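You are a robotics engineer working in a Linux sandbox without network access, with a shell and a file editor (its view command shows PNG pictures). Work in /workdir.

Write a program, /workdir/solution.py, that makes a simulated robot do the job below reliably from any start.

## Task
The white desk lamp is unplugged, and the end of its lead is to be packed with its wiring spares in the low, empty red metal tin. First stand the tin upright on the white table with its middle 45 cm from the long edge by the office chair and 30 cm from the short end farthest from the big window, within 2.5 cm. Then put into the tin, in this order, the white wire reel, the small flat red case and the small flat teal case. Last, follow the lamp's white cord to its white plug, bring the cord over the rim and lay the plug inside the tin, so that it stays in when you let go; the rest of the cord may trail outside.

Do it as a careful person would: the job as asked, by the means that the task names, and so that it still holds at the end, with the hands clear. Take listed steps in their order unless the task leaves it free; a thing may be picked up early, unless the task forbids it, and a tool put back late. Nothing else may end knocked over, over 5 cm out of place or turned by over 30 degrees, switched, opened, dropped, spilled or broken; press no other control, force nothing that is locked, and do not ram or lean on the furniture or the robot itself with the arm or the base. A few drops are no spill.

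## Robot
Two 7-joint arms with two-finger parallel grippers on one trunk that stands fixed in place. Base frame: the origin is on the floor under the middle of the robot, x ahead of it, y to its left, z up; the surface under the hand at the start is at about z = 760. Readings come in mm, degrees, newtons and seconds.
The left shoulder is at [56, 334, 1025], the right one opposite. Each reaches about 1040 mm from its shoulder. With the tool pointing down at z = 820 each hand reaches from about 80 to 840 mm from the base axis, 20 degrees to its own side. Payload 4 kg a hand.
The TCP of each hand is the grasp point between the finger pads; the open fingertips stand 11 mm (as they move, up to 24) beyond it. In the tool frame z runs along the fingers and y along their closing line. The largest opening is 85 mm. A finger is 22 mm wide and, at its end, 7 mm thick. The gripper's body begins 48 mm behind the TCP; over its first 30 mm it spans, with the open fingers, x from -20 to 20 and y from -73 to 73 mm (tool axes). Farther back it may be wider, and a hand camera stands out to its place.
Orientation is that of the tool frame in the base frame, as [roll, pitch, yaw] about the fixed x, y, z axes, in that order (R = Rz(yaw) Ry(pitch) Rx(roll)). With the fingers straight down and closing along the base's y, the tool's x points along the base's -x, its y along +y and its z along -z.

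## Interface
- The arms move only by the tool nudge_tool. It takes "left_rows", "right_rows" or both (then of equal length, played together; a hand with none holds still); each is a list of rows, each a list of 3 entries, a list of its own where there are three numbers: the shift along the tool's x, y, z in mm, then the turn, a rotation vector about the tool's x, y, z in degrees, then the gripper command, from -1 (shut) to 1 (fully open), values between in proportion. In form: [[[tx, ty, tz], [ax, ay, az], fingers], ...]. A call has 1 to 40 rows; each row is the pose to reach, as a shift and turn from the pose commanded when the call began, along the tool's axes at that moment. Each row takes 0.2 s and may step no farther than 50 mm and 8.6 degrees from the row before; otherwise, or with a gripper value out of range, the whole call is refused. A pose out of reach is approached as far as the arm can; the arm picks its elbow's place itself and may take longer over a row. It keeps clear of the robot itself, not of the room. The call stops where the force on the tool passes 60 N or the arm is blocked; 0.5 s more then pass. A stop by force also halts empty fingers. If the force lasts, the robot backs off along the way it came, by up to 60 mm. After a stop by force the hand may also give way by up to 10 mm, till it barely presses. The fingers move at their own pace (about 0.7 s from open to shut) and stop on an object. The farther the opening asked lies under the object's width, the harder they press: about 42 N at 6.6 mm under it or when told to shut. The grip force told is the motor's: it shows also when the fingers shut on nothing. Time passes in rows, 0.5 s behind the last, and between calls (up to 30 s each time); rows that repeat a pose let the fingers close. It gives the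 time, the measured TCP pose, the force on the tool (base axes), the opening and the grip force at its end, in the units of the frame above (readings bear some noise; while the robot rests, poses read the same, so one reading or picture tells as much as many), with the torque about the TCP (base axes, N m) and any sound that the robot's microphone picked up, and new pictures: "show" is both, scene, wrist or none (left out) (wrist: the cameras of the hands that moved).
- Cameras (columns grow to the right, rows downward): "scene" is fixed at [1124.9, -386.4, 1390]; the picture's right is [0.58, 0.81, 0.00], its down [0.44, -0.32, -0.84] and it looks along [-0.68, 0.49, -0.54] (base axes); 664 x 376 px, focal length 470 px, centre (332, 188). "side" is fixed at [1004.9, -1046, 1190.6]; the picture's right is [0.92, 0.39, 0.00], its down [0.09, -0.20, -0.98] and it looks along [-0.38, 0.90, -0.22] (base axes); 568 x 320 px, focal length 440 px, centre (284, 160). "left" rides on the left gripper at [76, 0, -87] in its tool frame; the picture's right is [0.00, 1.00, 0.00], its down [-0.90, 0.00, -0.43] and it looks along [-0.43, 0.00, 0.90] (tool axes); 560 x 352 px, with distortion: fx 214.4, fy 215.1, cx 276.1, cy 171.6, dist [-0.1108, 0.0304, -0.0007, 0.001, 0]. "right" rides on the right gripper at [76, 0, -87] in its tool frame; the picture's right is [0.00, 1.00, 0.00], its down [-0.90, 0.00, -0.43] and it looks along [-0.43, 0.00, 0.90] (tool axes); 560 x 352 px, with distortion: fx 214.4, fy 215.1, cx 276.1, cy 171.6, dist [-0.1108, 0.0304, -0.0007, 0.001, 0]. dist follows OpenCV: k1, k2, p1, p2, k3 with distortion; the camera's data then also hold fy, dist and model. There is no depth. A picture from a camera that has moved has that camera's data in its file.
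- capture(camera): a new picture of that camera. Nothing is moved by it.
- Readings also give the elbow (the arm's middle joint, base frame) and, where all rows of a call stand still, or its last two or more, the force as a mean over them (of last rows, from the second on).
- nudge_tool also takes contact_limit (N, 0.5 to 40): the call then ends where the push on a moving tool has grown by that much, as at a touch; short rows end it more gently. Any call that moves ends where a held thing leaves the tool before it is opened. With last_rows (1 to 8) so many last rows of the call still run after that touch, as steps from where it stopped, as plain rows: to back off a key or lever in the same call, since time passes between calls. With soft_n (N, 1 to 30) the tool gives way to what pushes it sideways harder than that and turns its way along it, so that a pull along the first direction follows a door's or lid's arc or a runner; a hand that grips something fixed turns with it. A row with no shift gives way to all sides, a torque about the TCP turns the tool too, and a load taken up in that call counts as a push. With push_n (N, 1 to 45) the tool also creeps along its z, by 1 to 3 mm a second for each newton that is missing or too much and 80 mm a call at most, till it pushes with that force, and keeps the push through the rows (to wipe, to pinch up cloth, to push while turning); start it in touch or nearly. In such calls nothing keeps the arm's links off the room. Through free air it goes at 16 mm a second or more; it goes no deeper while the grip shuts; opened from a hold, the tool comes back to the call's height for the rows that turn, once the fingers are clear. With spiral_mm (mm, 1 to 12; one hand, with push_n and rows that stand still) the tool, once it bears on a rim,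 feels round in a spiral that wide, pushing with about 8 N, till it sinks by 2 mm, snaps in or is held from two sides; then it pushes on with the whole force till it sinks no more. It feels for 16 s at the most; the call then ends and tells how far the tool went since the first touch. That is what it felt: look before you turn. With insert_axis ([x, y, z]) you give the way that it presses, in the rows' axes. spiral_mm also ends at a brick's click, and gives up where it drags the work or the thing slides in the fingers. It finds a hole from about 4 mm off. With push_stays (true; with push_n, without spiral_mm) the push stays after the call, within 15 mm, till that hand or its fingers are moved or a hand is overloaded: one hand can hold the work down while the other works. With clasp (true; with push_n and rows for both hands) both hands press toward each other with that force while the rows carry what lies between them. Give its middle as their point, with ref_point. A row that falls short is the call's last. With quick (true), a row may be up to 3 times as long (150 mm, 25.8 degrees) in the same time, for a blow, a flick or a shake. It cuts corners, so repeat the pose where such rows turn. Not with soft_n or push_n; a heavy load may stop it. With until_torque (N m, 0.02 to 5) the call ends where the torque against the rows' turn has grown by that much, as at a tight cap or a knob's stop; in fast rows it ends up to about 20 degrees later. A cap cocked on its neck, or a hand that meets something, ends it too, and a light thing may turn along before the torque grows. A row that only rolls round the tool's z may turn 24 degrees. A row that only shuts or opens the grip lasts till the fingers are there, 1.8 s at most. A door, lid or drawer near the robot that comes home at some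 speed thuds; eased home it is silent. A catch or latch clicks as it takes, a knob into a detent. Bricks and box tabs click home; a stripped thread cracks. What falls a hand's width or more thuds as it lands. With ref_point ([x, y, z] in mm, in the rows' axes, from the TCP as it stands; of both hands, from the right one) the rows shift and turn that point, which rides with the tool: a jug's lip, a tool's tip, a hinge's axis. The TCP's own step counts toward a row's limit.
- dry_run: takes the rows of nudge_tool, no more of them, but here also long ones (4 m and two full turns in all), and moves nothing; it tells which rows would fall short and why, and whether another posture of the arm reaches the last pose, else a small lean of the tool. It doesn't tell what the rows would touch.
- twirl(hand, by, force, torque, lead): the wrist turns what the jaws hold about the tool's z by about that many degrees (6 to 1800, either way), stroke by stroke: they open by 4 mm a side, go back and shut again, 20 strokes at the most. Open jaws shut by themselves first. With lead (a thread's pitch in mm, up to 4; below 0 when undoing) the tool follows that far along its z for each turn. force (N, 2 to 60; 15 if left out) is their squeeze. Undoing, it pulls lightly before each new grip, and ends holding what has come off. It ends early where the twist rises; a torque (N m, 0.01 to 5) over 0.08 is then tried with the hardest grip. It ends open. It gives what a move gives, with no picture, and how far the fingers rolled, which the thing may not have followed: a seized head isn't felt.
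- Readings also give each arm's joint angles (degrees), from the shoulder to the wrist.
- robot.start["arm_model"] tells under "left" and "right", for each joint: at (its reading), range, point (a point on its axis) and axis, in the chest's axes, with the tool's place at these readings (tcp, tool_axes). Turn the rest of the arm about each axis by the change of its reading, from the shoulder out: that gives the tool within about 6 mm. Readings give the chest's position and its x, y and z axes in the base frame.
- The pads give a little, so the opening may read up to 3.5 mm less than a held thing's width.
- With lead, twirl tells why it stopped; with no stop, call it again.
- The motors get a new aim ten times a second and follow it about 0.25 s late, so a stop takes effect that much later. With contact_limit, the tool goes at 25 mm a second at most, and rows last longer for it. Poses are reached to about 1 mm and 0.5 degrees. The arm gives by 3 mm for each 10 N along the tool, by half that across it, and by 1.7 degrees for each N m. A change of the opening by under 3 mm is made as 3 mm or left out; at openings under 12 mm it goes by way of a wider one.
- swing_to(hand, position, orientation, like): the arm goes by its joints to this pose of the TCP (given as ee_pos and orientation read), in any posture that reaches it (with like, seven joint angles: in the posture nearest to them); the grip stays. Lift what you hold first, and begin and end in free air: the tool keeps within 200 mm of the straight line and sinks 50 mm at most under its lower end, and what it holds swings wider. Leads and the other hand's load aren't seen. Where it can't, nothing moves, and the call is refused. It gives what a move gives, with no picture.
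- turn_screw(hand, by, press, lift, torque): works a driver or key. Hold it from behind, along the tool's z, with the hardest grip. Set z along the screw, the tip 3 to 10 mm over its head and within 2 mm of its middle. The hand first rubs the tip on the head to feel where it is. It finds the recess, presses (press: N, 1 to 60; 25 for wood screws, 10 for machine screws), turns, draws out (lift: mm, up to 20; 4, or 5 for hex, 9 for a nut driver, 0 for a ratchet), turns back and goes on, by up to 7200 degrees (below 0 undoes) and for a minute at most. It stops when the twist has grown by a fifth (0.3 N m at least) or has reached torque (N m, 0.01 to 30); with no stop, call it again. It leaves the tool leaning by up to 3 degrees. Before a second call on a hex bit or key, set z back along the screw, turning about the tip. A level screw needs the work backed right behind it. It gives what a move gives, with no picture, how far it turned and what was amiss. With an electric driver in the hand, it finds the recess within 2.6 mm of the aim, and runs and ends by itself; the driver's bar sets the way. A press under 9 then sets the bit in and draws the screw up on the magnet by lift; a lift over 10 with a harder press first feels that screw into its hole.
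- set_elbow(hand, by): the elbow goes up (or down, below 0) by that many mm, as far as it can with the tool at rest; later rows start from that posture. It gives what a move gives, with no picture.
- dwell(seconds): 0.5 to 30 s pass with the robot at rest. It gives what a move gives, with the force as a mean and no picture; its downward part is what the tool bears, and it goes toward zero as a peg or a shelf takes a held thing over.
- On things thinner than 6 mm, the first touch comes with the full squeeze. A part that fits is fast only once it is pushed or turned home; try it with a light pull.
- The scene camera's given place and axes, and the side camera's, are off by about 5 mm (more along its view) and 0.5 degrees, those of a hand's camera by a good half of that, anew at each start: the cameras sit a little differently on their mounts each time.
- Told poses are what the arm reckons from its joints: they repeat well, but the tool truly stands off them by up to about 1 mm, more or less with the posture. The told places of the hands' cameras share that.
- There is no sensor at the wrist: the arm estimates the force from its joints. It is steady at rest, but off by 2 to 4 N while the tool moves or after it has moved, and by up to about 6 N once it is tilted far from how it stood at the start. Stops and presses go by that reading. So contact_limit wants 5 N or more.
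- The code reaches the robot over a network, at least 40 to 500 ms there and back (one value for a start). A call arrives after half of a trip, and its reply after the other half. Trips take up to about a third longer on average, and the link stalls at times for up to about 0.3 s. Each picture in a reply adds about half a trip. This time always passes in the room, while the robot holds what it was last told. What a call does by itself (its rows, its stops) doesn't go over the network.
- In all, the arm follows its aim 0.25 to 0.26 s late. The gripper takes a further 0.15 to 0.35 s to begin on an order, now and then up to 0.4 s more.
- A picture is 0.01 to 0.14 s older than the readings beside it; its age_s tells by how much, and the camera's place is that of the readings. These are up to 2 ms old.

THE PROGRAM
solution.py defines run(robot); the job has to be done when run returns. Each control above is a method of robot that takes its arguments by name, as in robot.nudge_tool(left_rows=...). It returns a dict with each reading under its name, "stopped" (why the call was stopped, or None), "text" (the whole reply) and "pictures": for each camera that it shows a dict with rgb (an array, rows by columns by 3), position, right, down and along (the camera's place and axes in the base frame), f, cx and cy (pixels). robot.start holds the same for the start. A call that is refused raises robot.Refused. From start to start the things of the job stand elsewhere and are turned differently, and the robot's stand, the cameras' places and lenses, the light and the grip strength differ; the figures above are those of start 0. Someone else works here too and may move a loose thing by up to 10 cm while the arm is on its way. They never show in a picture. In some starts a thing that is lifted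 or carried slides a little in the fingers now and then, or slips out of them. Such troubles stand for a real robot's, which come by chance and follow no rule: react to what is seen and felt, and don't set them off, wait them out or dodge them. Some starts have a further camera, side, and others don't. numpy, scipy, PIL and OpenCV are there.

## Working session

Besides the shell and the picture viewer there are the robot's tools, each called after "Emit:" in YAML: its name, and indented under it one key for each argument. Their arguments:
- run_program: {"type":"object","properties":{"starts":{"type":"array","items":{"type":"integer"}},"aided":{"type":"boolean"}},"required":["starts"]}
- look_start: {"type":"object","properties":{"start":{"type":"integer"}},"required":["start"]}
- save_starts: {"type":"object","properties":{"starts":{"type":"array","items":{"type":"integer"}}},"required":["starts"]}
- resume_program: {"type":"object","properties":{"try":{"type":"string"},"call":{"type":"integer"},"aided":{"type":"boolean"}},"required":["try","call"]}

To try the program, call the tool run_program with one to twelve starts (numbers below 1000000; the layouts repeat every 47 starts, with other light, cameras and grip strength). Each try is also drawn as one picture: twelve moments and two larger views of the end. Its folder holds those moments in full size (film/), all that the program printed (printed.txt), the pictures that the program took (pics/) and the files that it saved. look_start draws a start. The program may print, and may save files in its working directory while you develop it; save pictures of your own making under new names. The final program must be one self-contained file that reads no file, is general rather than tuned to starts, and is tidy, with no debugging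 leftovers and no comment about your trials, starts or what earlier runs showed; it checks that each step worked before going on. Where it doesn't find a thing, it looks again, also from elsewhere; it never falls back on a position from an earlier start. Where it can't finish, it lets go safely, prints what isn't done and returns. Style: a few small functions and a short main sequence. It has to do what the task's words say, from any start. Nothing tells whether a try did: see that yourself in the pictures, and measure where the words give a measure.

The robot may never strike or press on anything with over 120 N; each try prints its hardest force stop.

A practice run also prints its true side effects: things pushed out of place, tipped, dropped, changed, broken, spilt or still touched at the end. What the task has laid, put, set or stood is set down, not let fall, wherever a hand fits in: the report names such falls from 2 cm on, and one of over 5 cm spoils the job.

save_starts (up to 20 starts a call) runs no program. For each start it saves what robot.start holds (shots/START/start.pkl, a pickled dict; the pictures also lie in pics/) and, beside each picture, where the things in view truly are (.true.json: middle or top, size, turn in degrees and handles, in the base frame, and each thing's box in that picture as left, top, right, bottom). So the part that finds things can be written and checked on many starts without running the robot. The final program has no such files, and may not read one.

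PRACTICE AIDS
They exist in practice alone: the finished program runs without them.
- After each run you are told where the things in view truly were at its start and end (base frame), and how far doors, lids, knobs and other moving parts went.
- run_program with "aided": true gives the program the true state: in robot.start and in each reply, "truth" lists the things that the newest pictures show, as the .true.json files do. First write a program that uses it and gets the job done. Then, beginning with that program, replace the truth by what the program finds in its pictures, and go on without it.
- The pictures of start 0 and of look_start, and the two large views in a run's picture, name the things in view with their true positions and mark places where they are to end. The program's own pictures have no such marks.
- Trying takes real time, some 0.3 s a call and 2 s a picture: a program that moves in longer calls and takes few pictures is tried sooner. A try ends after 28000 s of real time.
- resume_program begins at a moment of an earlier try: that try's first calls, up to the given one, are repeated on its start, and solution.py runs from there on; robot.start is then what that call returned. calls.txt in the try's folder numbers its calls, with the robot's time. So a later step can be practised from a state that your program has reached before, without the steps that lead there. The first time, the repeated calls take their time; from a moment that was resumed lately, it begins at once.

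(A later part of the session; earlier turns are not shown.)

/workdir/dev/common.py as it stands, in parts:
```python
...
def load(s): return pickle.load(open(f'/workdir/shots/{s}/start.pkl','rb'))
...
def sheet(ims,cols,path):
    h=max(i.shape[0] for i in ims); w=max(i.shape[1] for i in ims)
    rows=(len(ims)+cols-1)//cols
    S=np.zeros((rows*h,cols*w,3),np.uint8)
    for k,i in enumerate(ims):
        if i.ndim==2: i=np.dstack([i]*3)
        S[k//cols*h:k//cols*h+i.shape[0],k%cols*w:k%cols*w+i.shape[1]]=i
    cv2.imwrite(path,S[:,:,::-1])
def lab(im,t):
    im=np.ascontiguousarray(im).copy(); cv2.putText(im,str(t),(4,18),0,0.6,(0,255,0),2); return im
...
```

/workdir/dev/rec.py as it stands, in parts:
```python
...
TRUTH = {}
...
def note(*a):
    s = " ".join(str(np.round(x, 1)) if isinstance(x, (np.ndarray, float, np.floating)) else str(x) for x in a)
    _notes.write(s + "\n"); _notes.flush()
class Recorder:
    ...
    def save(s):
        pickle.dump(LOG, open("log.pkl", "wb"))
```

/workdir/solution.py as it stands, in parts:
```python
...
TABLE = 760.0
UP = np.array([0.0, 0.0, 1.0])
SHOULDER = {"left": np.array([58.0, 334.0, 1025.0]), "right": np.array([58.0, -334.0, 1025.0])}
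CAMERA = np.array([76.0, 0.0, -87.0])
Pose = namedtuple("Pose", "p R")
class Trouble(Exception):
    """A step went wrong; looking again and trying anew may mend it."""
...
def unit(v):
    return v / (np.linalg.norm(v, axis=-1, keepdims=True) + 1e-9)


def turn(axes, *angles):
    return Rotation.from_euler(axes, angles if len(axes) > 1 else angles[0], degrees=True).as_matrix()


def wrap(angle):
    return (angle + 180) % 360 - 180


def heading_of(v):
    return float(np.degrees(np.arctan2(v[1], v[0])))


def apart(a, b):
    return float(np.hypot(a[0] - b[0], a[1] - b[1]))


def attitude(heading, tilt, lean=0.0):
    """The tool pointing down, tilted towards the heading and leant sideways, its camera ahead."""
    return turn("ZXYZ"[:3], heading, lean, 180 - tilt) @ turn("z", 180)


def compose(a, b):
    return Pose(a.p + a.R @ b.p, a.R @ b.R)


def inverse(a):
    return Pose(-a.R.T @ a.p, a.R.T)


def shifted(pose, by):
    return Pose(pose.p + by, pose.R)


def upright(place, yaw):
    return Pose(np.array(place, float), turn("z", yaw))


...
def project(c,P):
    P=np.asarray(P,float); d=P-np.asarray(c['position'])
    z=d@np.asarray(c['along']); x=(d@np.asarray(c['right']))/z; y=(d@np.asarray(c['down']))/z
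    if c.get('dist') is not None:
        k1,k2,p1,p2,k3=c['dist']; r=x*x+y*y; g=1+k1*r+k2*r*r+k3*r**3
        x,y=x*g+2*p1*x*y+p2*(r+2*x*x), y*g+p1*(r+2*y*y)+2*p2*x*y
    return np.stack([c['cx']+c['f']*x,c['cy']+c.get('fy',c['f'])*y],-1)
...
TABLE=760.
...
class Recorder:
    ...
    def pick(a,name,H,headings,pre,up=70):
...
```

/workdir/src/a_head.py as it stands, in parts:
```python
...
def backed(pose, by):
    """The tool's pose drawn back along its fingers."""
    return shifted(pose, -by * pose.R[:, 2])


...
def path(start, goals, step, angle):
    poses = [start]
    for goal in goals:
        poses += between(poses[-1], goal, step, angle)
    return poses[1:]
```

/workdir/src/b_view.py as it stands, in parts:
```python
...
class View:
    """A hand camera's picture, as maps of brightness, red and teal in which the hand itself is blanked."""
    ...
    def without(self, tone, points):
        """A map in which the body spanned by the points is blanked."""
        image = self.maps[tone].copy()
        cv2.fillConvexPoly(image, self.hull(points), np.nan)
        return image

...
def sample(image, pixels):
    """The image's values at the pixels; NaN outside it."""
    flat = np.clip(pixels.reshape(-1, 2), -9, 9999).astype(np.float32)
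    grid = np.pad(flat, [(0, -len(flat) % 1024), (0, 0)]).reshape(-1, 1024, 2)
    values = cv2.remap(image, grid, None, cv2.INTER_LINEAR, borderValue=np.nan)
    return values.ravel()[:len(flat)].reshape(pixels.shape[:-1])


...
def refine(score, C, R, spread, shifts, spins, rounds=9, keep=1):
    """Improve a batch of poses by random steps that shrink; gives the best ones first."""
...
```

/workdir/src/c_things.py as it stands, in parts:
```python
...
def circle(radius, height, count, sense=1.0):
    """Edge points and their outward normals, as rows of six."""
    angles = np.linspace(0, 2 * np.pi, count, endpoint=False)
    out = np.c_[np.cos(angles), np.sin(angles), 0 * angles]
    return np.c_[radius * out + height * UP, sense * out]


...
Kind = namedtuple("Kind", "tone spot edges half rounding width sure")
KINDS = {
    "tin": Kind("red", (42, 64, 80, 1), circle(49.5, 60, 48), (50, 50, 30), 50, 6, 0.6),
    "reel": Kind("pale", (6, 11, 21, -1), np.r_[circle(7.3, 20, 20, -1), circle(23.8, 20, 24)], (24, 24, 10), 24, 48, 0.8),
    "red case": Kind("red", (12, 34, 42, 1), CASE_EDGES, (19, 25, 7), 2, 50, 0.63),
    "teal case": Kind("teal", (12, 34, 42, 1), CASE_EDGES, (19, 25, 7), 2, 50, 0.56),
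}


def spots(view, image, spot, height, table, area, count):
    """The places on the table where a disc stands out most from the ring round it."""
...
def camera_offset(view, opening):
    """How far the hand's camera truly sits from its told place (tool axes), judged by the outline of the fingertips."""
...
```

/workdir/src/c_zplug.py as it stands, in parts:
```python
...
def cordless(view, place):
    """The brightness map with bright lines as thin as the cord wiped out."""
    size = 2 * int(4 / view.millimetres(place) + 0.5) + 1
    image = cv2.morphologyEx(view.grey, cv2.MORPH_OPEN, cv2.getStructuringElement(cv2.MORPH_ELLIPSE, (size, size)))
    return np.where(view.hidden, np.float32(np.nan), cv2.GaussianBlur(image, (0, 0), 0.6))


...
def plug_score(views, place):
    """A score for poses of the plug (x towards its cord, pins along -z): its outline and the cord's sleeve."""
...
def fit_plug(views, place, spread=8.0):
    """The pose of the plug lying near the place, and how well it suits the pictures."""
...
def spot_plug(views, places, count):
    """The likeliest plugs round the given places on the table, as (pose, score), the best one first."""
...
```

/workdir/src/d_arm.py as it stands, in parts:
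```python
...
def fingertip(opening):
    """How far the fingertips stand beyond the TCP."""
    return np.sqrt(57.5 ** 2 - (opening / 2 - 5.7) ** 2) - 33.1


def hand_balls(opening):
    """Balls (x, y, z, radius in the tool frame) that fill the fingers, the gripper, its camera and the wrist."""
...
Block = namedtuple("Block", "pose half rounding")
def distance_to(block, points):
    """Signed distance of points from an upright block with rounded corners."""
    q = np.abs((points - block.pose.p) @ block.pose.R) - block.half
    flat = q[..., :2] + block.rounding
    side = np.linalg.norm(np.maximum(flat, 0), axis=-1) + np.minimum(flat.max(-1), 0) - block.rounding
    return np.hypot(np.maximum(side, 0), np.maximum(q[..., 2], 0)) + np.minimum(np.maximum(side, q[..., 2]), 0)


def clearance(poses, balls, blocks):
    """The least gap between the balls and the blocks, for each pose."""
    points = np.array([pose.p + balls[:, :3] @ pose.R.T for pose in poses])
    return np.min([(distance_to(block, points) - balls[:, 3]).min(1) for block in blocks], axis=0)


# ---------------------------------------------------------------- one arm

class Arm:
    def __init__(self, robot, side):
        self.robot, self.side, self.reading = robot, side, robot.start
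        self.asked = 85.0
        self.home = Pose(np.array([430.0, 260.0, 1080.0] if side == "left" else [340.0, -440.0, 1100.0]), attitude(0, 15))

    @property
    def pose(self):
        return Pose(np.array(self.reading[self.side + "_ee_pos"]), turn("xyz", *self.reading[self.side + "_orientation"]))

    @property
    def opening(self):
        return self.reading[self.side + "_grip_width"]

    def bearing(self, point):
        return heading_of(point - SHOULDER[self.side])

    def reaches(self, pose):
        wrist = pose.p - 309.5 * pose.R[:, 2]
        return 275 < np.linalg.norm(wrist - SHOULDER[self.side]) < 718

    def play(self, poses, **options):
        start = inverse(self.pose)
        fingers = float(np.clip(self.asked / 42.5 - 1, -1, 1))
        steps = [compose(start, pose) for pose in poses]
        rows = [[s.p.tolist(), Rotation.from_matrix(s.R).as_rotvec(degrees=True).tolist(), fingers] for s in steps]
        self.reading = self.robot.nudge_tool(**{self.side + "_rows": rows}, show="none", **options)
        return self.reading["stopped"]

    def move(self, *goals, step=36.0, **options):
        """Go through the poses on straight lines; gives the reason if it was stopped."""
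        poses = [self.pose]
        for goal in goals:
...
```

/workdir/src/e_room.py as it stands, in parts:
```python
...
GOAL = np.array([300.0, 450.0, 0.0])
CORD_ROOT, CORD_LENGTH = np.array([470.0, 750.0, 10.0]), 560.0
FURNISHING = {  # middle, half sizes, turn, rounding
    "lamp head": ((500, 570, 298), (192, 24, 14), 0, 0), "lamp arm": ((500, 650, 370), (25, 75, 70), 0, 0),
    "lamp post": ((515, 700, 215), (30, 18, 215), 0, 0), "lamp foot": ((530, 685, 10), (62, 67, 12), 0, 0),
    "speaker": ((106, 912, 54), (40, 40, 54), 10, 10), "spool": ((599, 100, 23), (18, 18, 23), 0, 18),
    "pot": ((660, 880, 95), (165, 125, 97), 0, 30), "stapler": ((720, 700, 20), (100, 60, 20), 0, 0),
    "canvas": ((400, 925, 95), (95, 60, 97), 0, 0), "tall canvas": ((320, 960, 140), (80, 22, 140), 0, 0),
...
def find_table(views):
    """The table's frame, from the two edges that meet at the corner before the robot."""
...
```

```bash
cd /workdir && python - <<'E'
def sub(path,a,b):
    s=open(path).read(); assert a in s,(path,a); open(path,'w').write(s.replace(a,b))
s=open('src/d_arm.py').read()
s=s[:s.index('def clearance')]+'''def clearance(poses, balls, blocks):
    """For each pose, the least gap between the balls and the blocks, and between the balls and the table."""
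    points = np.array([pose.p + balls[:, :3] @ pose.R.T for pose in poses])
    gaps = np.min([(distance_to(block, points) - balls[:, 3]).min(1) for block in blocks], axis=0)
    return gaps, (points[..., 2] - balls[:, 3]).min(1) - TABLE


# ---------------------------------------------------------------- one arm

class Arm:
    def __init__(self, robot, side):
        self.robot, self.side, self.reading = robot, side, robot.start
        self.home = Pose(np.array([430.0, 260.0, 1080.0] if side == "left" else [340.0, -440.0, 1100.0]), attitude(0, 15))
        self.asked, self.load = 85.0, None
        self.offset, self.trust = np.zeros(3), 0.5

    @property
    def pose(self):
        return Pose(np.array(self.reading[self.side + "_ee_pos"]), turn("xyz", *self.reading[self.side + "_orientation"]))

    @property
    def opening(self):
        return self.reading[self.side + "_grip_width"]

    def bearing(self, point):
        return heading_of(point - SHOULDER[self.side])

    def twist(self, pose):
        return abs(wrap(heading_of(pose.R[:, 0]) - self.bearing(pose.p)))

    def reaches(self, pose):
        wrist = backed(pose, 309.5).p
        return 275 < np.linalg.norm(wrist - SHOULDER[self.side]) < 718 and self.twist(pose) < 135

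    def view(self, picture):
        """The picture as a view; with the jaws wide open it also serves to check the camera's mount."""
        if self.opening > 84:
            offset, trust = camera_offset(View(picture, self.pose, self.opening), self.opening)
            if trust > self.trust:
                self.offset, self.trust = offset, trust
        return View(picture, self.pose, self.opening, self.offset)

    def look(self):
        return self.view(self.robot.capture(camera=self.side)["pictures"][self.side])

    def play(self, poses, **options):
        start = inverse(self.pose)
        fingers = float(np.clip(self.asked / 42.5 - 1, -1, 1))
        steps = [compose(start, pose) for pose in poses]
        rows = [[s.p.tolist(), Rotation.from_matrix(s.R).as_rotvec(degrees=True).tolist(), fingers] for s in steps]
        self.reading = self.robot.nudge_tool(**{self.side + "_rows": rows}, show="none", **options)
        if self.load and self.opening < self.load.least:
            name, self.load = self.load.name, None
            raise Trouble(f"the {name} left the fingers")
        return self.reading["stopped"]

    def follow(self, goals, step, **options):
        poses = path(self.pose, goals, step, 7.0)
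        for first in range(0, len(poses), 40):
            stopped = self.play(poses[first:first + 40], **options)
            if stopped:
                return stopped
        return None

    def move(self, *goals, step=36.0):
        """Go through the poses on straight lines."""
        stopped = self.follow(goals, step)
        if stopped:
            raise Trouble(f"the {self.side} arm was stopped: {stopped}")

    def feel(self, *goals, limit=7.0):
        """Go slowly and stop at a touch; gives the way that is left."""
        self.follow(goals, 5.0, contact_limit=limit)
        return float(np.linalg.norm(goals[-1].p - self.pose.p))

    def grip(self, opening):
        self.asked, self.load = opening, None
        self.play([self.pose] * 2)
        return self.opening

    def swing_home(self):
        """Take up the usual posture: elbow up, camera ahead."""
        turn_in = self.bearing(self.home.p) * (1 if self.side == "right" else -1)
        self.reading = self.robot.swing_to(
            hand=self.side, position=self.home.p.tolist(), like=[turn_in, 10, 0, 90, 0, 60, 0],
            orientation=Rotation.from_matrix(self.home.R).as_euler("xyz", degrees=True).tolist())
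'''
open('src/d_arm.py','w').write(s)
sub('src/c_things.py','''50, 0.56),
}''','''50, 0.56),
    "plug": Kind("grey", None, None, (22, 22, 22), 10, 36, 1.5),
}
SPARES = ("reel", "red case", "teal case")''')
E
cat > src/f_bench.py <<'E'


# ---------------------------------------------------------------- what is known, and getting about

Load = namedtuple("Load", "name pose least")


def block_of(name, pose):
    kind = KINDS[name]
    middle = [*pose.p[:2], pose.p[2] if name == "plug" else pose.p[2] + kind.half[2]]
    return Block(upright(middle, heading_of(pose.R[:, 0])), np.array(kind.half), kind.rounding)


class Bench:
    """The arms, the table, where the things on it were last seen and which ones are in the tin."""

    def __init__(self, robot):
        self.left, self.right = Arm(robot, "left"), Arm(robot, "right")
        self.views = [arm.view(robot.start["pictures"][arm.side]) for arm in (self.left, self.right)]
        self.table = find_table(self.views)
        self.things, self.packed = {}, []

    def spot(self, x, y, z=0.0):
        return self.table.p + self.table.R @ [x, y, z]

    @property
    def goal(self):
        return self.spot(*GOAL)

    def blocks(self, but=()):
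        fixed = [Block(compose(self.table, upright(middle, yaw)), np.array(half), rounding)
                 for middle, half, yaw, rounding in FURNISHING.values()]
        return fixed + [block_of(name, pose) for name, pose in self.things.items() if name not in but]

    def room(self, arm, poses, opening, but=()):
        """The gap round the hand at each pose; far below zero where the arm can't take the pose."""
        gaps = np.full(len(poses), -100.0)
        able = [index for index, pose in enumerate(poses) if arm.reaches(pose)]
        if able:
            sideways, below = clearance([poses[index] for index in able], hand_balls(opening), self.blocks(but))
            gaps[able] = np.where(below > 0, sideways, -100)
        return gaps

    def travel(self, arm, goal):
        """Go to the pose by the shortest way that leaves room: straight, over the things or drawn back."""
        def turning_points(pose):
            back = unit((SHOULDER[arm.side] - pose.p) * [1, 1, 0])
            return [shifted(pose, max(TABLE + height - pose.p[2], 0) * UP + far * back)
                    for height, far in [(0, 0), (90, 0), (140, 0), (90, 120), (180, 120), (200, 240)]]

        def cost(way):
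            poses = path(start, way, 30, 10)
            gaps, below = clearance(poses, balls, blocks)
            beyond = sum(not arm.reaches(pose) for pose in poses)
            return len(poses) + 8 * beyond + (np.maximum(35 - np.minimum(gaps, below + 15), 0) ** 2).sum() / 50

        start, balls, blocks = arm.pose, hand_balls(max(arm.asked, arm.opening)), self.blocks()
        if arm.load:
            body = compose(arm.load.pose, block_of(arm.load.name, upright((0, 0, 0), 0)).pose)
            balls = np.r_[balls, [[*body.p, max(KINDS[arm.load.name].half)]]]
        ways = []
        for first, last in product(turning_points(start), turning_points(goal)):
            middle = (first.p + last.p) / 2
            ways += [[first, last, goal], [first, Pose(middle, attitude(arm.bearing(middle), 25)), last, goal]]
        way = min(ways, key=cost)
        arm.move(*[pose for pose in way[:-1] if np.linalg.norm(pose.p - start.p) * np.linalg.norm(pose.p - goal.p) > 1], goal)

    def look_at(self, arm, point, down=70.0, far=400.0, aside=0.0):
        """A view of the point from about that steeply above, that far off and that much from the side."""
        def pose_for(swing, dip, further):
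            heading, slope = arm.bearing(point) + aside + swing, down + dip
            R = attitude(heading, 115.5 - slope)
            return Pose(point - (far + further) * turn("ZY", heading, slope)[:, 0] - R @ CAMERA, R)

        changes = np.array(list(product((0, -10, 10, -20, 20, -35, 35), (0, -8, 8, -16, -24, -32), (0, 30, 60, 100))))
        poses = [pose_for(*change) for change in changes]
        costs = np.abs(changes) @ [1, 1.2, 0.25] + 10 * np.maximum(25 - self.room(arm, poses, 85), 0)
        arm.asked = arm.asked if arm.load else 85
        self.travel(arm, poses[costs.argmin()])
        return arm.look()

    def image_for(self, view, name):
        tone = KINDS[name].tone
        if name == "tin" or "tin" not in self.things:
            return view.maps[tone]
        return view.without(tone, self.things["tin"].p + np.r_[circle(55, 60, 16), circle(46, 0, 16)][:, :3])

    def notice(self, view, name):
        """Look for the thing all over the table in the view, and note its pose if it is there."""
        kind, image = KINDS[name], self.image_for(view, name)
        places = spots(view, image, kind.spot, 2 * kind.half[2], self.table, WORK_AREA, 8 if name == "reel" else 3)
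        pose, score = fit(view, image, name, places) if len(places) else (None, 0)
        if score > kind.sure:
            self.things[name] = pose
        return score > kind.sure

    def confirm(self, view, name, within):
        """Check that the thing still lies as it was last seen, and note its pose more exactly."""
        before = self.things[name]
        pose, score = fit(view, self.image_for(view, name), name, before.p[None], 4.0)
        if score > 0.8 * KINDS[name].sure and apart(pose.p, before.p) < within and pose.R[:, 0] @ before.R[:, 0] > 0.94:
            self.things[name] = pose
            return
        del self.things[name]
        self.notice(view, name)
        raise Trouble(f"the {name} isn't as it was last seen")

    def search(self, names):
        """Look over the table from one place after another till all the things are found; gives the views."""
        views = []
        for x, y, down, far in LOOKOUTS:
            missing = [name for name in names if name not in self.things]
            if not missing:
                break
            views.append(self.look_at(self.left, self.spot(x, y), down, far))
            for name in missing:
                self.notice(views[-1], name)
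        return views

    def where(self, name):
        if name not in self.things:
            find_plug(self) if name == "plug" else self.search([name])
        if name not in self.things:
            raise Trouble(f"the {name} is not to be seen")
        return self.things[name]
E
python - <<'E'
def sub(path,a,b):
    s=open(path).read(); assert a in s,(path,a); open(path,'w').write(s.replace(a,b))
sub('/workdir/src/e_room.py','''CORD_ROOT, CORD_LENGTH''','''WORK_AREA = (800, 680)
LOOKOUTS = [(230, 230, 72, 450), (470, 170, 68, 420), (270, 500, 68, 380), (100, 100, 78, 330), (100, 400, 72, 330),
            (620, 120, 62, 300), (520, 380, 60, 330), (300, 60, 72, 300)]  # x, y, how steeply and from how far
CORD_ROOT, CORD_LENGTH''')
E
cat > src/g_handle.py <<'E'


# ---------------------------------------------------------------- choosing a grip, taking and setting down

# Both poses are the tool's in the thing's frame: as the jaws come round it, and once they have squared it.
Grip = namedtuple("Grip", "entry hold opening width cost")
Plan = namedtuple("Plan", "arm grip target")


def fingers_at(tip, R, width):
    return backed(Pose(np.array(tip, float), R), fingertip(width))


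def tin_grips(opening):
    """The tin is taken by its wall, on the right or the left."""
    for heading, tilt, side in product(range(0, 360, 15), (15, 22, 30, 38), (-1, 1)):
        hold = compose(upright((0, 0, 0), heading), fingers_at((0, 45 * side, 36), attitude(0, tilt, -9 * side), 2))
        yield Grip(hold, hold, opening, 6, 0)


def spare_grips(name, tilts, either_way=False):
    """The reel is taken from any side, a case by its ends or, if either way will do, also by its sides."""
    headings = range(0, 360, 15) if name == "reel" else range(0, 360, 90 if either_way else 180)
    for heading, tilt, play in product(headings, tilts, (22, 12)):
        width = 38 if "case" in name and heading % 180 else KINDS[name].width
        tip = (-3, 0, 8) if name == "reel" else (-7, 0, 2.5 + 11 * np.sin(np.radians(tilt)))
        hold = compose(upright((0, 0, 0), heading), fingers_at(tip, attitude(0, tilt), width))
        yield Grip(hold, hold, width + play, width, 12 - play / 2)


def ease(bench, arm, poses, opening, but, way=50):
    """How well the hand can come to the poses: by the room round it, an upright tool and an untwisted wrist."""
    gaps = np.minimum(bench.room(arm, poses, opening, but), bench.room(arm, [backed(pose, way) for pose in poses], opening, but))
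    strain = [arm.twist(pose) / 30 + np.degrees(np.arccos(-pose.R[2, 2] * 0.999)) / 8 for pose in poses]
    return np.where(gaps > 0, np.minimum(gaps, 15) - strain, -np.inf)


def plan_move(bench, name, grips, targets, arms, into=()):
    """The best arm, grip and target (from pairs of a pose and its cost), or None if none will do."""
    thing, grips, picks = bench.where(name), list(grips), []
    for arm, opening in product(arms, {grip.opening for grip in grips}):
        alike = [grip for grip in grips if grip.opening == opening]
        marks = ease(bench, arm, [compose(thing, grip.entry) for grip in alike], opening, [name])
        picks += [(mark - grip.cost - 6 * (arm is bench.right), arm, grip) for mark, grip in zip(marks, alike) if mark > -np.inf]
    best, plan = -np.inf, None
    for mark, arm, grip in sorted(picks, key=lambda pick: -pick[0])[:60] if targets else []:
        poses = [compose(target, grip.hold) for target, _ in targets]
        marks = mark + ease(bench, arm, poses, grip.opening, [name, *into]) - [cost for _, cost in targets]
        if marks.max() > best:
            best, plan = marks.max(), Plan(arm, grip, targets[marks.argmax()][0])
    return plan


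def take(bench, name, plan):
    """Grip the thing and lift it, looking at it again before and after the fingers come round it."""
    arm, grip = plan.arm, plan.grip
    check = confirm_plug if name == "plug" else Bench.confirm
    arm.asked = 85
    bench.travel(arm, backed(compose(bench.things[name], grip.entry), 65))
    check(bench, arm.look(), name, 20)
    entry = compose(bench.things[name], grip.entry)
    arm.grip(grip.opening)
    arm.move(backed(entry, 42))
    if arm.feel(entry) > 5:
        raise Trouble(f"the fingers met something at the {name}")
    check(bench, arm.look(), name, 7)
    width = arm.grip(0)
    if not (abs(width - grip.width) < 4.5 if grip.width else width > 20):
        arm.grip(grip.opening)
        raise Trouble(f"the grip on the {name} is {width:.0f} mm wide")
    del bench.things[name]
    arm.load = Load(name, inverse(grip.hold), width / 2 if name == "tin" else width / 3)
    arm.move(shifted(arm.pose, 30 * UP), step=10)


def let_go(arm, play):
    arm.grip(arm.opening + play)
    arm.move(backed(arm.pose, 55), step=10)


def set_down(bench, arm, target):
    """Lower the held thing till the table bears it, and let go."""
    name, pose = arm.load.name, compose(target, inverse(arm.load.pose))
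    bench.travel(arm, shifted(pose, 25 * UP))
    arm.feel(shifted(pose, -5 * UP))
    let_go(arm, 18)
    bench.things[name] = target


def free_spots(bench, name):
    """Poses on the near part of the table, clear of the other things and the goal, that suit the left hand."""
    others = [pose.p for other, pose in bench.things.items() if other != name] + [bench.goal]
    places = [bench.spot(x, y) for x, y in product(range(90, 400, 60), range(90, 340, 60))]
    gaps = [min(apart(place, other) for other in others) for place in places]
    return [(upright(place, bench.left.bearing(place) + flip), max(170 - gap, 0) / 10 + apart(place, bench.spot(200, 200)) / 50)
            for place, gap in zip(places, gaps) if gap > 115 for flip in (0, 180)]


def fetch_near(bench, name):
    """Bring a spare, with either hand, to where the left hand can take it well."""
    grips = spare_grips(name, (5, 15, 25, 35, 45), either_way=True)
    plan = plan_move(bench, name, grips, free_spots(bench, name), [bench.left, bench.right])
    if plan is None:
        raise Trouble(f"no hand can get at the {name}")
    if plan.arm is bench.right:
        bench.travel(bench.left, bench.left.home)
    take(bench, name, plan)
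    set_down(bench, plan.arm, plan.target)
    if plan.arm is bench.right:
        bench.travel(bench.right, bench.right.home)
E
cat > src/h_plug.py <<'E'


# ---------------------------------------------------------------- handling the plug

def inspect_plug(bench, place):
    """The plug's pose and score from three close views of the place."""
    views = [bench.look_at(bench.left, place, down, 190, aside) for aside, down in [(0, 40), (30, 50), (0, 78)]]
    return fit_plug(views, place)


def plug_places(bench):
    """Where on the table the plug may lie: within the cord's length and beside the other things."""
    places = np.array(list(product(range(10, 700, 6), range(200, 918, 6), [0])), float)
    leads = np.linalg.norm(places - CORD_ROOT, axis=1)
    places = bench.table.p + places[(leads > 110) & (leads < CORD_LENGTH)] @ bench.table.R.T
    return places[np.min([distance_to(block, places + 12 * UP) for block in bench.blocks(["plug"])], axis=0) > 12]


def cord_views(bench, aside=0):
    return [bench.look_at(bench.left, bench.spot(x, y), down, far, aside) for x, y, down, far in CORD_LOOKOUTS]


def find_plug(bench):
    """Look along the cord's reach, and take the likeliest plug that also holds up from close by."""
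    for aside in (0, -25, 20):
        found = []
        for pose, _ in spot_plug(cord_views(bench, aside), plug_places(bench), 5)[:3]:
            found.append(inspect_plug(bench, pose.p))
            if found[-1][1] > 1.2 * KINDS["plug"].sure:
                break
        pose, score = max(found, key=lambda plug: plug[1], default=(None, 0))
        if score > KINDS["plug"].sure:
            bench.things["plug"] = pose
            return


def confirm_plug(bench, view, name, within):
    before = bench.things[name]
    C, R, scores = refine(plug_score([view], before.p), np.tile(before.p, (4, 1)), np.tile(before.R, (4, 1, 1)), 2.0, np.eye(3)[:2], UP[None])
    note("confirm_plug", scores[0], C[0] - before.p)
    if scores[0] < 0.6 * KINDS[name].sure or apart(C[0], before.p) > within:
        del bench.things[name]
        raise Trouble("the plug isn't as it was last seen")


def fine_plug_grips():
    """Grips on the plug's two sides; the jaws may come a little askew, as they square it when they shut."""
    for heading, rise, lean, swivel in product((0, 180), range(-30, 81, 10), (0, -10, 10, -20, 20), (0, -12, 12, -24, 24)):
        R = turn("y", rise) @ attitude(heading, 0)
        tip = -3 * R[:, 2]
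        askew = np.hypot(lean, swivel)
        yield Grip(fingers_at(tip, R @ turn("XZ", lean, swivel), 36), fingers_at(tip, R, 36), 60 + 10 * (askew > 15), 36, askew / 4)


def rough_plug_grips(bench):
    """Any level grip on the plug that will serve to move it."""
    plug = bench.things["plug"]
    for swing, tilt, depth, play in product(range(-90, 91, 8), range(5, 72, 6), (4, -3), (10, 20)):
        R = plug.R.T @ attitude(bench.left.bearing(plug.p) + swing, tilt)
        across = np.abs(R[:, 1])
        opening = 4 * round((2 * across @ (PLUG_HALF - PLUG_BEVEL) + 2 * PLUG_BEVEL + play) / 4)
        askew = np.degrees(np.arccos(min(across.max(), 1)))
        hold = fingers_at((depth - 5 * across[0]) * R[:, 2], R, 36)
        yield Grip(hold, hold, opening, None, askew / 5 + 3 * across[0] + (4 - depth) / 2 + (20 - play) / 2)


def plug_spots(bench):
    """Poses in which the plug lies handy, its cord leaving to the left and staying off the goal."""
    plug, root = bench.things["plug"], bench.spot(*CORD_ROOT)
    others = [pose.p for name, pose in bench.things.items() if name != "plug"] + [bench.goal]
    targets = []
    for lead, angle, swing in product((300, 340, 375), range(188, 225, 6), range(-180, 180, 20)):
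        place = root + bench.table.R @ turn("z", angle)[:, 0] * lead
        gap = min(apart(place, other) for other in others)
        target = Pose(np.r_[place[:2], plug.p[2]], turn("z", swing) @ plug.R)
        awry = abs(wrap(heading_of(target.R[:, 0]) - bench.left.bearing(place) - 45))
        if gap > 110:
            targets.append((target, max(200 - gap, 0) / 10 + apart(place, SHOULDER["left"]) / 25 + awry / 12 + abs(swing) / 60))
    return targets


def fetch_plug(bench):
    """Bring the plug into the open, beside the goal."""
    bench.where("plug")
    plan = plan_move(bench, "plug", rough_plug_grips(bench), plug_spots(bench), [bench.left])
    if plan is None:
        raise Trouble("the hand can't get at the plug")
    take(bench, "plug", plan)
    set_down(bench, plan.arm, plan.target)
    reinspect_plug(bench)


def reinspect_plug(bench):
    pose, score = inspect_plug(bench, bench.where("plug").p)
    bench.things["plug"] = pose
    if score < KINDS["plug"].sure:
        del bench.things["plug"]
        raise Trouble("the plug isn't as it was last seen")
E
python - <<'E'
def sub(path,a,b):
    s=open(path).read(); assert a in s,(path,a); open(path,'w').write(s.replace(a,b))
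sub('/workdir/src/e_room.py','''CORD_ROOT, CORD_LENGTH''','''CORD_LOOKOUTS = [(240, 780, 62, 330), (270, 520, 68, 380)]
CORD_ROOT, CORD_LENGTH''')
E
cat > src/i_job.py <<'E'


# ---------------------------------------------------------------- the steps of the job

# For each spare: the height on which it comes to lie, and how far it can lie towards the tin's far wall.
STACK = {"reel": (4, 14), "red case": (24, 16), "teal case": (38, 19)}


def tin_frame(bench):
    """The tin's place, with x towards the wall by which the spares are stacked."""
    return upright(bench.where("tin").p, bench.left.bearing(bench.goal) - 8)


def survey(bench):
    """Take up the working posture, find the things and measure the table anew from all the views."""
    bench.right.swing_home()
    bench.left.swing_home()
    views = bench.search(["tin", *SPARES])
    along_cord = cord_views(bench)
    bench.table = find_table(bench.views + views + along_cord)
    bench.views = along_cord


def goal_is_bare(bench, view):
    """Whether neither the plug nor its cord shows where the tin is to stand."""
    rings = np.concatenate([circle(radius, 2, 90) for radius in range(2, 72, 2)])[:, :3] + bench.goal
    if "tin" in bench.things:
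        hull = view.hull(bench.things["tin"].p + np.r_[circle(60, 60, 16), circle(52, 0, 16)][:, :3])
        rings = rings[[cv2.pointPolygonTest(hull, pixel, False) < 0 for pixel in view.project(rings).tolist()]]
    ridges = sample(cv2.GaussianBlur(view.grey - cordless(view, bench.goal), (0, 0), 0.8), view.project(rings))
    note("bare", np.sort(np.nan_to_num(ridges))[-10:-9] * 100, np.nanmedian(ridges) * 100)
    return (ridges > 0.045).sum() < 10


def stand_tin(bench):
    """Clear the goal, stand the tin on it and check where it stands."""
    for name in SPARES:
        if name in bench.things and apart(bench.things[name].p, bench.goal) < 95:
            fetch_near(bench, name)
    view = bench.look_at(bench.left, bench.goal, 70, 280)
    if "plug" not in bench.packed and not goal_is_bare(bench, view):
        fetch_plug(bench)
    targets = [(upright(bench.goal, yaw), abs(yaw) * bool(bench.packed)) for yaw in range(-180, 180, 15)]
    plan = plan_move(bench, "tin", tin_grips(22 if bench.packed else 34), targets, [bench.left])
    if plan is None:
        raise Trouble("the hand can't get at the tin")
    take(bench, "tin", plan)
    set_down(bench, plan.arm, upright(plan.target.p, heading_of(plan.target.R[:, 0])))
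    bench.things["tin"] = upright(bench.goal, 0)
    check_tin(bench)


def check_tin(bench):
    view = bench.look_at(bench.left, bench.where("tin").p + 40 * UP, 80, 220)
    bench.confirm(view, "tin", 20)
    return view


def shows_in_tin(bench, view, name):
    """Whether the spare's colour shows on top of the stack."""
    floor, offset = STACK[name]
    top = compose(tin_frame(bench), upright((offset, 0, floor + 2 * KINDS[name].half[2]), 0)).p
    values = sample(view.maps[KINDS[name].tone], view.project(top + np.r_[circle(11, 0, 16), circle(16, 0, 16)][:, :3]))
    note("shows", name, np.isfinite(values).mean() * 100, (values > 0.15).mean() * 100)
    return (values > 0.15).mean() > 0.35


def pack(bench, name):
    """Lay a spare on the stack by the tin's far wall, which leaves a gap for the plug on the near side."""
    arm, (floor, offset) = bench.left, STACK[name]

    def in_tin(x, height):
        return compose(tin_frame(bench), upright((x, 0, height), 0))

    def direct_plan():
        tilt = next((tilt for tilt in range(11, 35) if arm.reaches(
            compose(in_tin(offset, 85), fingers_at((-7, 0, 6), attitude(0, tilt), 50)))), 35)
        yaws = range(0, 360, 15) if name == "reel" else (0, 180)
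        targets = [(compose(in_tin(offset, floor), upright((0, 0, 0), yaw)), 0) for yaw in yaws]
        return plan_move(bench, name, spare_grips(name, [tilt]), targets, [arm], ["tin"])

    plan = direct_plan()
    if plan is None:
        fetch_near(bench, name)
        plan = direct_plan()
    if plan is None:
        raise Trouble(f"the left hand can't get at the {name}")
    take(bench, name, plan)
    hold = Pose(*compose(upright((0, 0, 0), -heading_of(plan.grip.hold.R[:, 0])), plan.grip.hold))
    bench.travel(arm, compose(in_tin(10, 80), hold))
    bench.confirm(arm.look(), "tin", 12)
    arm.move(compose(in_tin(10, 70), hold))
    short = arm.feel(*[compose(in_tin(x, height), hold) for x, height in [(11, 58), (offset, floor + 8), (offset, floor - 2)]])
    note("short", short)
    if short > 20:
        arm.move(compose(in_tin(10, 85), hold), step=10)
        raise Trouble(f"the {name} doesn't go down into the tin")
    if short > 1.5:
        arm.move(shifted(arm.pose, 1.5 * UP))
    let_go(arm, 6)
    if not shows_in_tin(bench, check_tin(bench), name):
        raise Trouble(f"the {name} doesn't show in the tin")
    bench.packed.append(name)


def lay_plug(bench):
    """Bring the plug over the rim and lower it, nose first and cord to the left, into the gap beside the stack."""
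    arm = bench.left

    def in_gap(R, height):
        return compose(tin_frame(bench), Pose(np.array([-22.0, 0, height]), R))

    def direct_plan():
        targets = [(in_gap(turn("YZY", -lean, 90, -dip), 60), lean / 3 + abs(dip - 40) / 5)
                   for lean, dip in product((8, 12, 16, 20), (20, 30, 40, 50))]
        return plan_move(bench, "plug", fine_plug_grips(), targets, [arm], ["tin"])

    reinspect_plug(bench) if "plug" in bench.things else bench.where("plug")
    plan = direct_plan()
    if plan is None:
        fetch_plug(bench)
        plan = direct_plan()
    if plan is None:
        raise Trouble("there is no good grip on the plug")
    take(bench, "plug", plan)
    R, hold = tin_frame(bench).R.T @ plan.target.R, plan.grip.hold
    bench.travel(arm, compose(in_gap(R, 108), hold))
    bench.confirm(arm.look(), "tin", 12)
    arm.move(compose(in_gap(R, 100), hold))
    short = arm.feel(compose(in_gap(R, 54), hold))
    note("short", short); arm.look()
    if short > 1.5:
        arm.move(shifted(arm.pose, 1.5 * UP))
    let_go(arm, 12)
    check_tin(bench)
    bench.packed.append("plug")


def recover(bench):
    """After a mishap: set down what a hand still holds, and draw the hands back."""
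    for arm in (bench.left, bench.right):
        if arm.load:
            name = arm.load.name
            held = compose(arm.pose, arm.load.pose)
            if name == "plug":
                bench.things["plug"] = Pose(np.r_[held.p[:2], TABLE + 25], held.R)
            targets = plug_spots(bench) if name == "plug" else free_spots(bench, name)
            bench.things.pop(name, None)
            marks = ease(bench, arm, [compose(target, inverse(arm.load.pose)) for target, _ in targets], 60, [])
            set_down(bench, arm, targets[(marks - [cost for _, cost in targets]).argmax()][0])
        elif arm.pose.p[2] < TABLE + 70:
            arm.move(backed(arm.pose, 55), step=15)
    if apart(bench.right.pose.p, bench.right.home.p) > 20:
        bench.travel(bench.right, bench.right.home)


def next_step(bench):
    """The first part of the job that is still to do: its words and its function."""
    if "tin" not in bench.things or apart(bench.things["tin"].p, bench.goal) > 14:
        return "standing the tin at its place", stand_tin
    for name in SPARES:
        if name not in bench.packed:
            return f"putting the {name} into the tin", lambda bench: pack(bench, name)
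    if "plug" not in bench.packed:
        return "laying the plug into the tin", lay_plug
    return None


def run(robot):
    bench = Bench(robot)
    survey(bench)
    work(robot, bench)


def work(robot, bench):
    for _ in range(14):
        step = next_step(bench)
        if step is None:
            break
        try:
            step[1](bench)
        except Trouble as trouble:
            print(f"Trouble in {step[0]}: {trouble}.")
            note("TROUBLE", trouble)
            recover(bench)
    bench.travel(bench.left, bench.left.home)
    step = next_step(bench)
    print(f"Not done: {step[0]}, and what follows it." if step else "The tin stands at its place, packed.")
E
cat > dev/wrap_.py <<'E'

_run = run
def rel(bench, n):
    t = TRUTH.get(n)
    if not t or "tin" not in TRUTH: return ""
    R = turn("z", bench.left.bearing(bench.goal) - 8)
    return f"{n} {np.round((np.array(t['centre']) - np.r_[TRUTH['tin']['centre'][:2], 760]) @ R).astype(int).tolist()} t{t['tilt']}"
def _logged(f):
    def g(*a, **k):
        note(">>", f.__name__, *[x for x in a if isinstance(x, str)])
        try: r = f(*a, **k)
        finally:
            b = a[0]
            if f.__name__ in ("check_tin",) and TRUTH: note("   in tin:", *[rel(b, n) for n in (*SPARES, "plug")], "tin-goal", np.array(TRUTH["tin"]["centre"][:2]) - b.goal[:2], "tilt", TRUTH["tin"]["tilt"])
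        if f.__name__ == "plan_move": note("   plan", r and (r.arm.side, r.grip.opening, round(float(r.grip.cost), 1), ((r.target.p - b.table.p) @ b.table.R).round().tolist()))
        if f.__name__ == "inspect_plug": note("   plug", (r[0].p - b.table.p) @ b.table.R, "boot", heading_of(r[0].R[:, 0]) + 45, "pitch", np.degrees(np.arcsin(r[0].R[2, 0])), "roll", np.degrees(np.arcsin(r[0].R[2, 1])), "up", r[0].R[2, 2], "score", r[1] * 100, "err", TRUTH.get("plug") and r[0].p - 9.5 * r[0].R[:, 2] - TRUTH["plug"]["centre"])
        return r
    return g
for _n in ("stand_tin", "pack", "lay_plug", "fetch_plug", "fetch_near", "find_plug", "check_tin", "plan_move", "inspect_plug", "recover"):
    globals()[_n] = _logged(globals()[_n])
_fit = fit
def fit(view, image, name, places, *a):
    pose, score = _fit(view, image, name, places, *a)
    t = TRUTH.get(name)
    note("   fit", name, len(places), round(score * 100), pose.p[:2], *(["err", pose.p[:2] - t["centre"][:2], wrap(heading_of(pose.R[:, 0]) - t["yaw"] - 90) * ("case" in name)] if t else []))
    return pose, score
def run(robot):
    robot = Recorder(robot)
    try: RESUME(robot) if RESUME else _run(robot)
    finally: robot.save()
RESUME = None
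E
cat > dev/build.sh <<'E'
#!/bin/bash
cd /workdir
cat src/[a-z]_*.py dev/rec.py dev/wrap_.py "$@" > solution.py && python -c "import ast;ast.parse(open('solution.py').read())" && wc -l solution.py
E
chmod +x dev/build.sh
cat > dev/res1.py <<'E'
def RESUME(robot):
    b = Bench.__new__(Bench); b.left, b.right = Arm(robot, "left"), Arm(robot, "right")
    b.left.look(); t = np.array([*TRUTH["tin"]["centre"][:2], 760.])
    cs = [np.array([220, 35, 760]) + turn("z", -45) @ [u, v, 0] for u, v in [(0,0),(50,-50),(50,0),(100,0),(100,-50),(50,50)]]
    b.table = upright(min(cs, key=lambda c: apart(c + turn("z", -45) @ GOAL, t)), -45)
    b.things = {"tin": upright(t, 0)}; b.packed = list(SPARES)
    global tin_frame
    tin_frame = lambda bench: upright(bench.where("tin").p, bench.left.bearing(bench.goal))
    work(robot, b)
E
dev/build.sh; pip list 2>/dev/null | grep -i -E "flake|lint"; tail -5 runs/004_start16/calls.txt
```

```text
1125 solution.py
82 130.8 s nudge_tool
83 131.9 s nudge_tool
84 132.1 s capture
85 134.4 s nudge_tool
86 134.6 s capture
```

```bash
cd /workdir && dev/build.sh dev/res1.py && wc -l src/*
```

```text
1134 solution.py
   83 src/a_head.py
   95 src/b_view.py
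   90 src/c_things.py
  105 src/c_zplug.py
  118 src/d_arm.py
   52 src/e_room.py
  125 src/f_bench.py
  110 src/g_handle.py
   98 src/h_plug.py
  188 src/i_job.py
 1064 total
```

Emit:
resume_program:
  try: "004_start16"
  call: 85
  aided: true

```text
start 16: the program ran to its end; ended at 186 s after 30 calls; force stops 0; side effects: none; picture: runs/005_start16/film.png
truly, at the start (base frame, mm): scrap tin middle [645.0, 204.0, 790.0], turned 176.0 degrees; art table top top [1082.0, -403.0, 760.0], turned -45.0 degrees; wire reel middle [663.0, 43.0, 770.0], turned 176.0 degrees; clip case middle [482.0, 134.0, 767.0], turned 97.0 degrees; washer case middle [419.0, -117.0, 767.0], turned -62.0 degrees; desk lamp plug middle [694.0, 316.0, 781.0], turned 52.0 degrees; thread spool middle [714.0, -318.0, 782.0], turned -45.0 degrees
truly, at the end (base frame, mm): scrap tin middle [744.0, 136.0, 790.0], turned 169.0 degrees; wire reel middle [756.0, 131.0, 774.0], turned 180.0 degrees; clip case middle [756.0, 130.0, 791.0], turned 64.0 degrees; washer case middle [757.0, 127.0, 805.0], turned -123.0 degrees; desk lamp plug middle [727.0, 149.0, 805.0], turned 146.0 degrees
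truly, parts that move: desk lamp head turns from 0 (shut) to 70 (open) degrees: -0 at the start, -0 to -0 on the way, -0 at the end; desk lamp switch slides from 0 (shut) to 16 (open) mm: 0 at the start, 0 to 0 on the way, 0 at the end
The tin stands at its place, packed.
```

```bash
cd /workdir && cut -c1-260 runs/005_start16/notes.txt
```

```text
0 _run_module_as_main>_run_code l t 134.4 [520.1, 149.7, 999.9] [179.9, -30.1, -19.9] F [-0.1, -1.9, 1.2] w 84.7 0.1 [18, 10, -5, 113, 4, 27, -6]  
1 pic ['left'] _run_module_as_main>_run_code>RESUME>look
>> lay_plug
>> find_plug
2 find_plug>cord_views>look_at>travel>move>follow l t 137.9 [811.8, 405.7, 938.0] [-179.5, -53.4, 4.7] F [-0.1, -2.5, 1.2] w 84.7 0.1 [-7, 42, -1, 92, 1, -7, 0]  
3 pic ['left'] lay_plug>where>g>find_plug>cord_views>look_at>look
4 find_plug>cord_views>look_at>travel>move>follow l t 140.8 [651.7, 231.8, 998.6] [-179.8, -47.5, -9.5] F [0.4, -1.7, 1.5] w 84.7 0.2 [10, 20, 0, 113, -1, 0, 1]  
5 pic ['left'] lay_plug>where>g>find_plug>cord_views>look_at>look
>> inspect_plug
6 g>inspect_plug>look_at>travel>move>follow l t 146.3 [615.4, 313.8, 818.1] [179.4, -75.6, -1.3] F [0.8, -2.4, 0.8] w 84.7 0.1 [3, 68, 2, 137, 0, -101, -2]  
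7 pic ['left'] where>g>find_plug>g>inspect_plug>look_at>look
8 g>inspect_plug>look_at>travel>move>follow l t 148.7 [631.2, 276.2, 830.0] [-179.9, -65.4, 27.6] F [0.3, -3.4, 0.3] w 84.7 0.0 [16, 56, -18, 120, -58, -75, 14]  
9 pic ['left'] where>g>find_plug>g>inspect_plug>look_at>look
10 g>inspect_plug>look_at>travel>move>follow l t 151.3 [649.7, 314.3, 862.4] [-179.9, -37.7, -2.0] F [-0.6, -1.6, 0.0] w 84.7 0.0 [-12, 36, -18, 114, -55, -11, 60]  
11 pic ['left'] where>g>find_plug>g>inspect_plug>look_at>look
   plug [139.  534.8  31.9] boot 5.9 pitch -5.0 roll -0.1 up 1.0 score 210.0 err [ 1.8 -0.6  1.4]
>> plan_move plug
   plan ('left', np.int64(60), 0.0, [280.0, 437.0, 60.0])
12 g>lay_plug>take>travel>move>follow l t 155.2 [702.4, 309.7, 882.1] [179.6, 5.1, -39.0] F [-0.1, 0.0, -0.9] w 84.7 0.1 [14, 60, 34, 43, -25, 86, 48]  
13 pic ['left'] RESUME>work>g>lay_plug>take>look
confirm_plug 2.1 [ 1.4 -3.9  0. ]
14 RESUME>work>g>lay_plug>take>grip l t 157.3 [702.5, 309.7, 881.7] [179.5, 5.0, -39.0] F [-0.5, -0.6, -0.8] w 59.9 0.1 [13, 60, 34, 44, -25, 86, 48]  
15 work>g>lay_plug>take>move>follow l t 158.3 [701.1, 311.2, 860.0] [180.0, 5.1, -39.0] F [0.6, -1.0, 0.7] w 59.9 0.0 [14, 60, 33, 46, -25, 83, 48]  
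16 work>g>lay_plug>take>feel>follow l t 160.8 [698.3, 313.8, 817.2] [180.0, 5.1, -39.0] F [-1.3, -0.2, 0.8] w 59.6 0.0 [14, 62, 32, 51, -26, 77, 49]  
17 pic ['left'] RESUME>work>g>lay_plug>take>look
confirm_plug 1.3 [ 1.1 -5.1  0. ]
18 RESUME>work>g>lay_plug>take>grip l t 163.0 [698.6, 313.9, 817.7] [180.0, 5.1, -39.0] F [-0.9, -0.4, 0.4] w 35.9 41.5 [14, 62, 32, 51, -26, 77, 49]  
19 work>g>lay_plug>take>move>follow l t 164.5 [698.1, 313.7, 847.9] [180.0, 5.1, -38.9] F [0.2, -0.4, -0.7] w 35.9 41.9 [14, 60, 32, 49, -24, 80, 48]  
20 work>g>lay_plug>travel>move>follow l t 169.7 [719.7, 131.0, 888.1] [169.5, -39.4, 80.8] F [0.9, 0.6, -1.4] w 35.9 41.7 [51, 76, 76, 40, -31, 83, -91]  
21 pic ['left'] RESUME>work>g>lay_plug>look
   fit tin 1 103 [746.7 142.4] err [-1.3  2.4] 0.0
22 RESUME>work>g>lay_plug>move>follow l t 171.0 [718.4, 132.8, 879.8] [169.6, -39.3, 81.0] F [1.2, -1.3, -1.0] w 35.9 41.8 [51, 77, 76, 41, -31, 82, -91]  
23 RESUME>work>g>lay_plug>feel>follow l t 173.8 [719.0, 133.0, 846.5] [169.7, -39.8, 81.1] F [0.7, -0.7, -0.8] w 35.9 42.3 [52, 79, 75, 42, -31, 80, -93] stopped in row 10 (left hand): the force on the tool changed by as much as was asked; the commanded pose n
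short 12.7
24 pic ['left'] RESUME>work>g>lay_plug>look
25 RESUME>work>g>lay_plug>move>follow l t 175.0 [718.8, 133.4, 847.6] [169.6, -39.7, 81.1] F [-0.3, -1.0, -1.8] w 35.9 42.3 [52, 79, 75, 42, -31, 80, -93]  
26 RESUME>work>g>lay_plug>let_go>grip l t 176.5 [718.5, 133.6, 847.9] [169.6, -39.7, 81.6] F [-0.3, -0.4, 0.1] w 48.1 0.0 [51, 79, 75, 42, -31, 80, -93]  
27 work>g>lay_plug>let_go>move>follow l t 178.6 [703.0, 100.7, 890.2] [169.5, -39.7, 81.7] F [1.5, -0.1, -2.1] w 48.1 0.0 [52, 76, 75, 36, -30, 87, -95]  
>> check_tin
28 g>check_tin>look_at>travel>move>follow l t 182.3 [698.9, 154.3, 901.8] [-179.9, -35.5, -15.8] F [-0.8, -2.0, 0.8] w 84.7 0.0 [20, 36, 8, 96, -21, 13, 20]  
29 pic ['left'] work>g>lay_plug>g>check_tin>look_at>look
   fit tin 1 117 [746.6 134.8] err [ 2.6 -1.2] 0.0
   in tin: reel [13, 0, 14] t0 red case [13, -1, 31] t0 teal case [16, -3, 45] t0 plug [-21, 5, 45] t14 tin-goal [-6.3 -5.1] tilt 0
30 RESUME>work>travel>move>follow l t 185.6 [430.3, 261.6, 1080.3] [179.8, -15.2, 0.1] F [-0.1, -0.4, 0.5] w 84.7 0.0 [43, -2, 29, 104, 5, 63, -16]  
```

View /workdir/runs/005_start16/film.png

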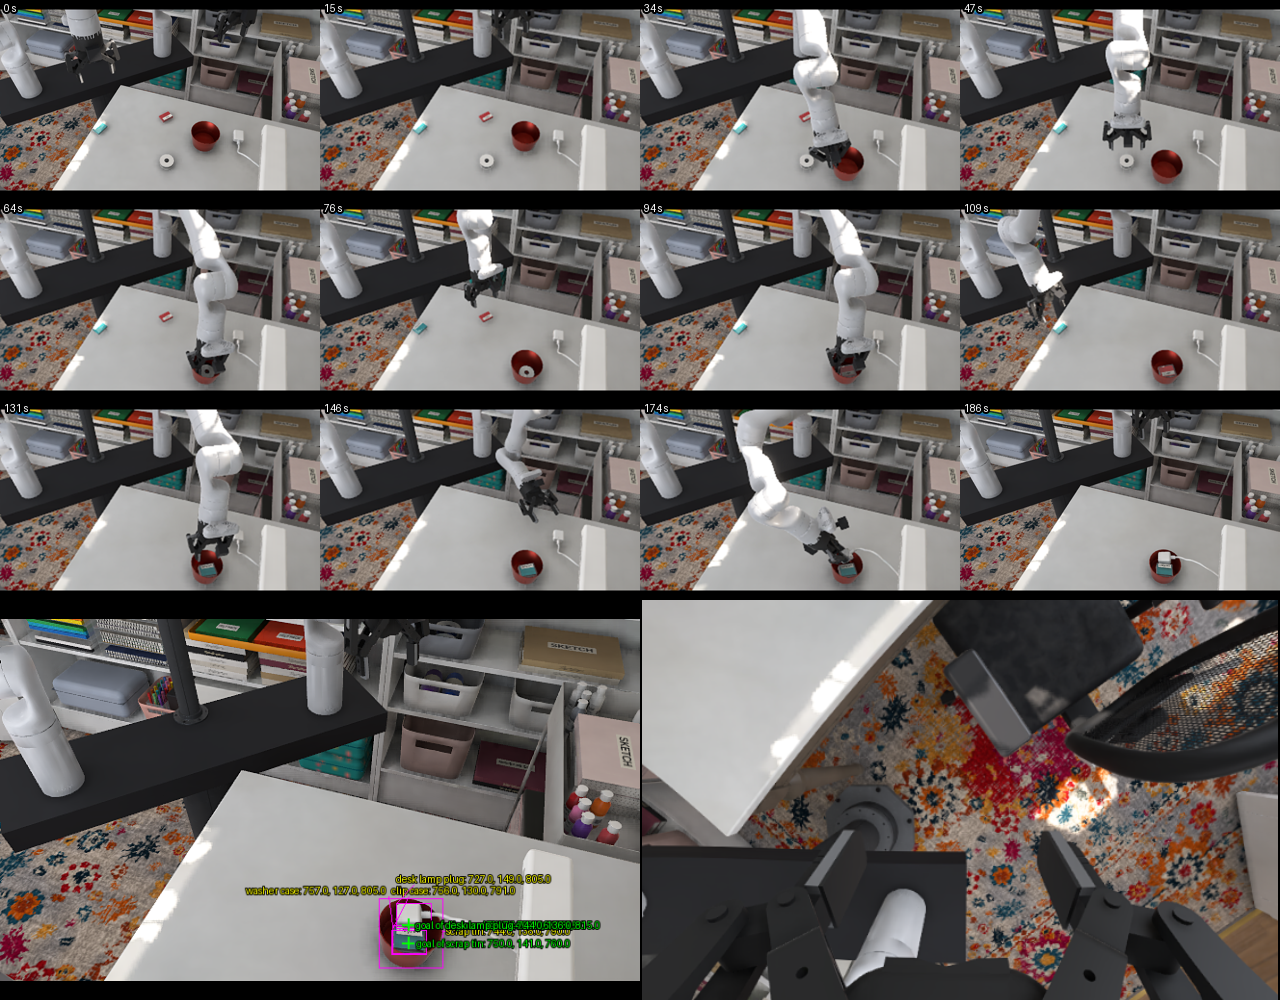

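```bash
cd /workdir/dev && cat > show.py <<'E'
import sys,pickle,glob
from common import *
ims=[]
for a in sys.argv[2:]:
    run,ns=a.split(':'); L={n:(w,o) for n,w,o in pickle.load(open(glob.glob(f'/workdir/runs/{run}')[0]+'/log.pkl','rb'))}
    for n in ns.split(','):
        n=list(L)[int(n)] if int(n)<0 else int(n)
        for k,p in L[n][1]['pictures'].items():
            ims.append(lab(p['rgb'],f'{run[-7:]} {n} {k}'))
sheet(ims,int(sys.argv[1]),'/workdir/tmp/a.png')
E
python show.py 3 005_start16:7,13,17,21,24,29
```

```text
(no output)
```

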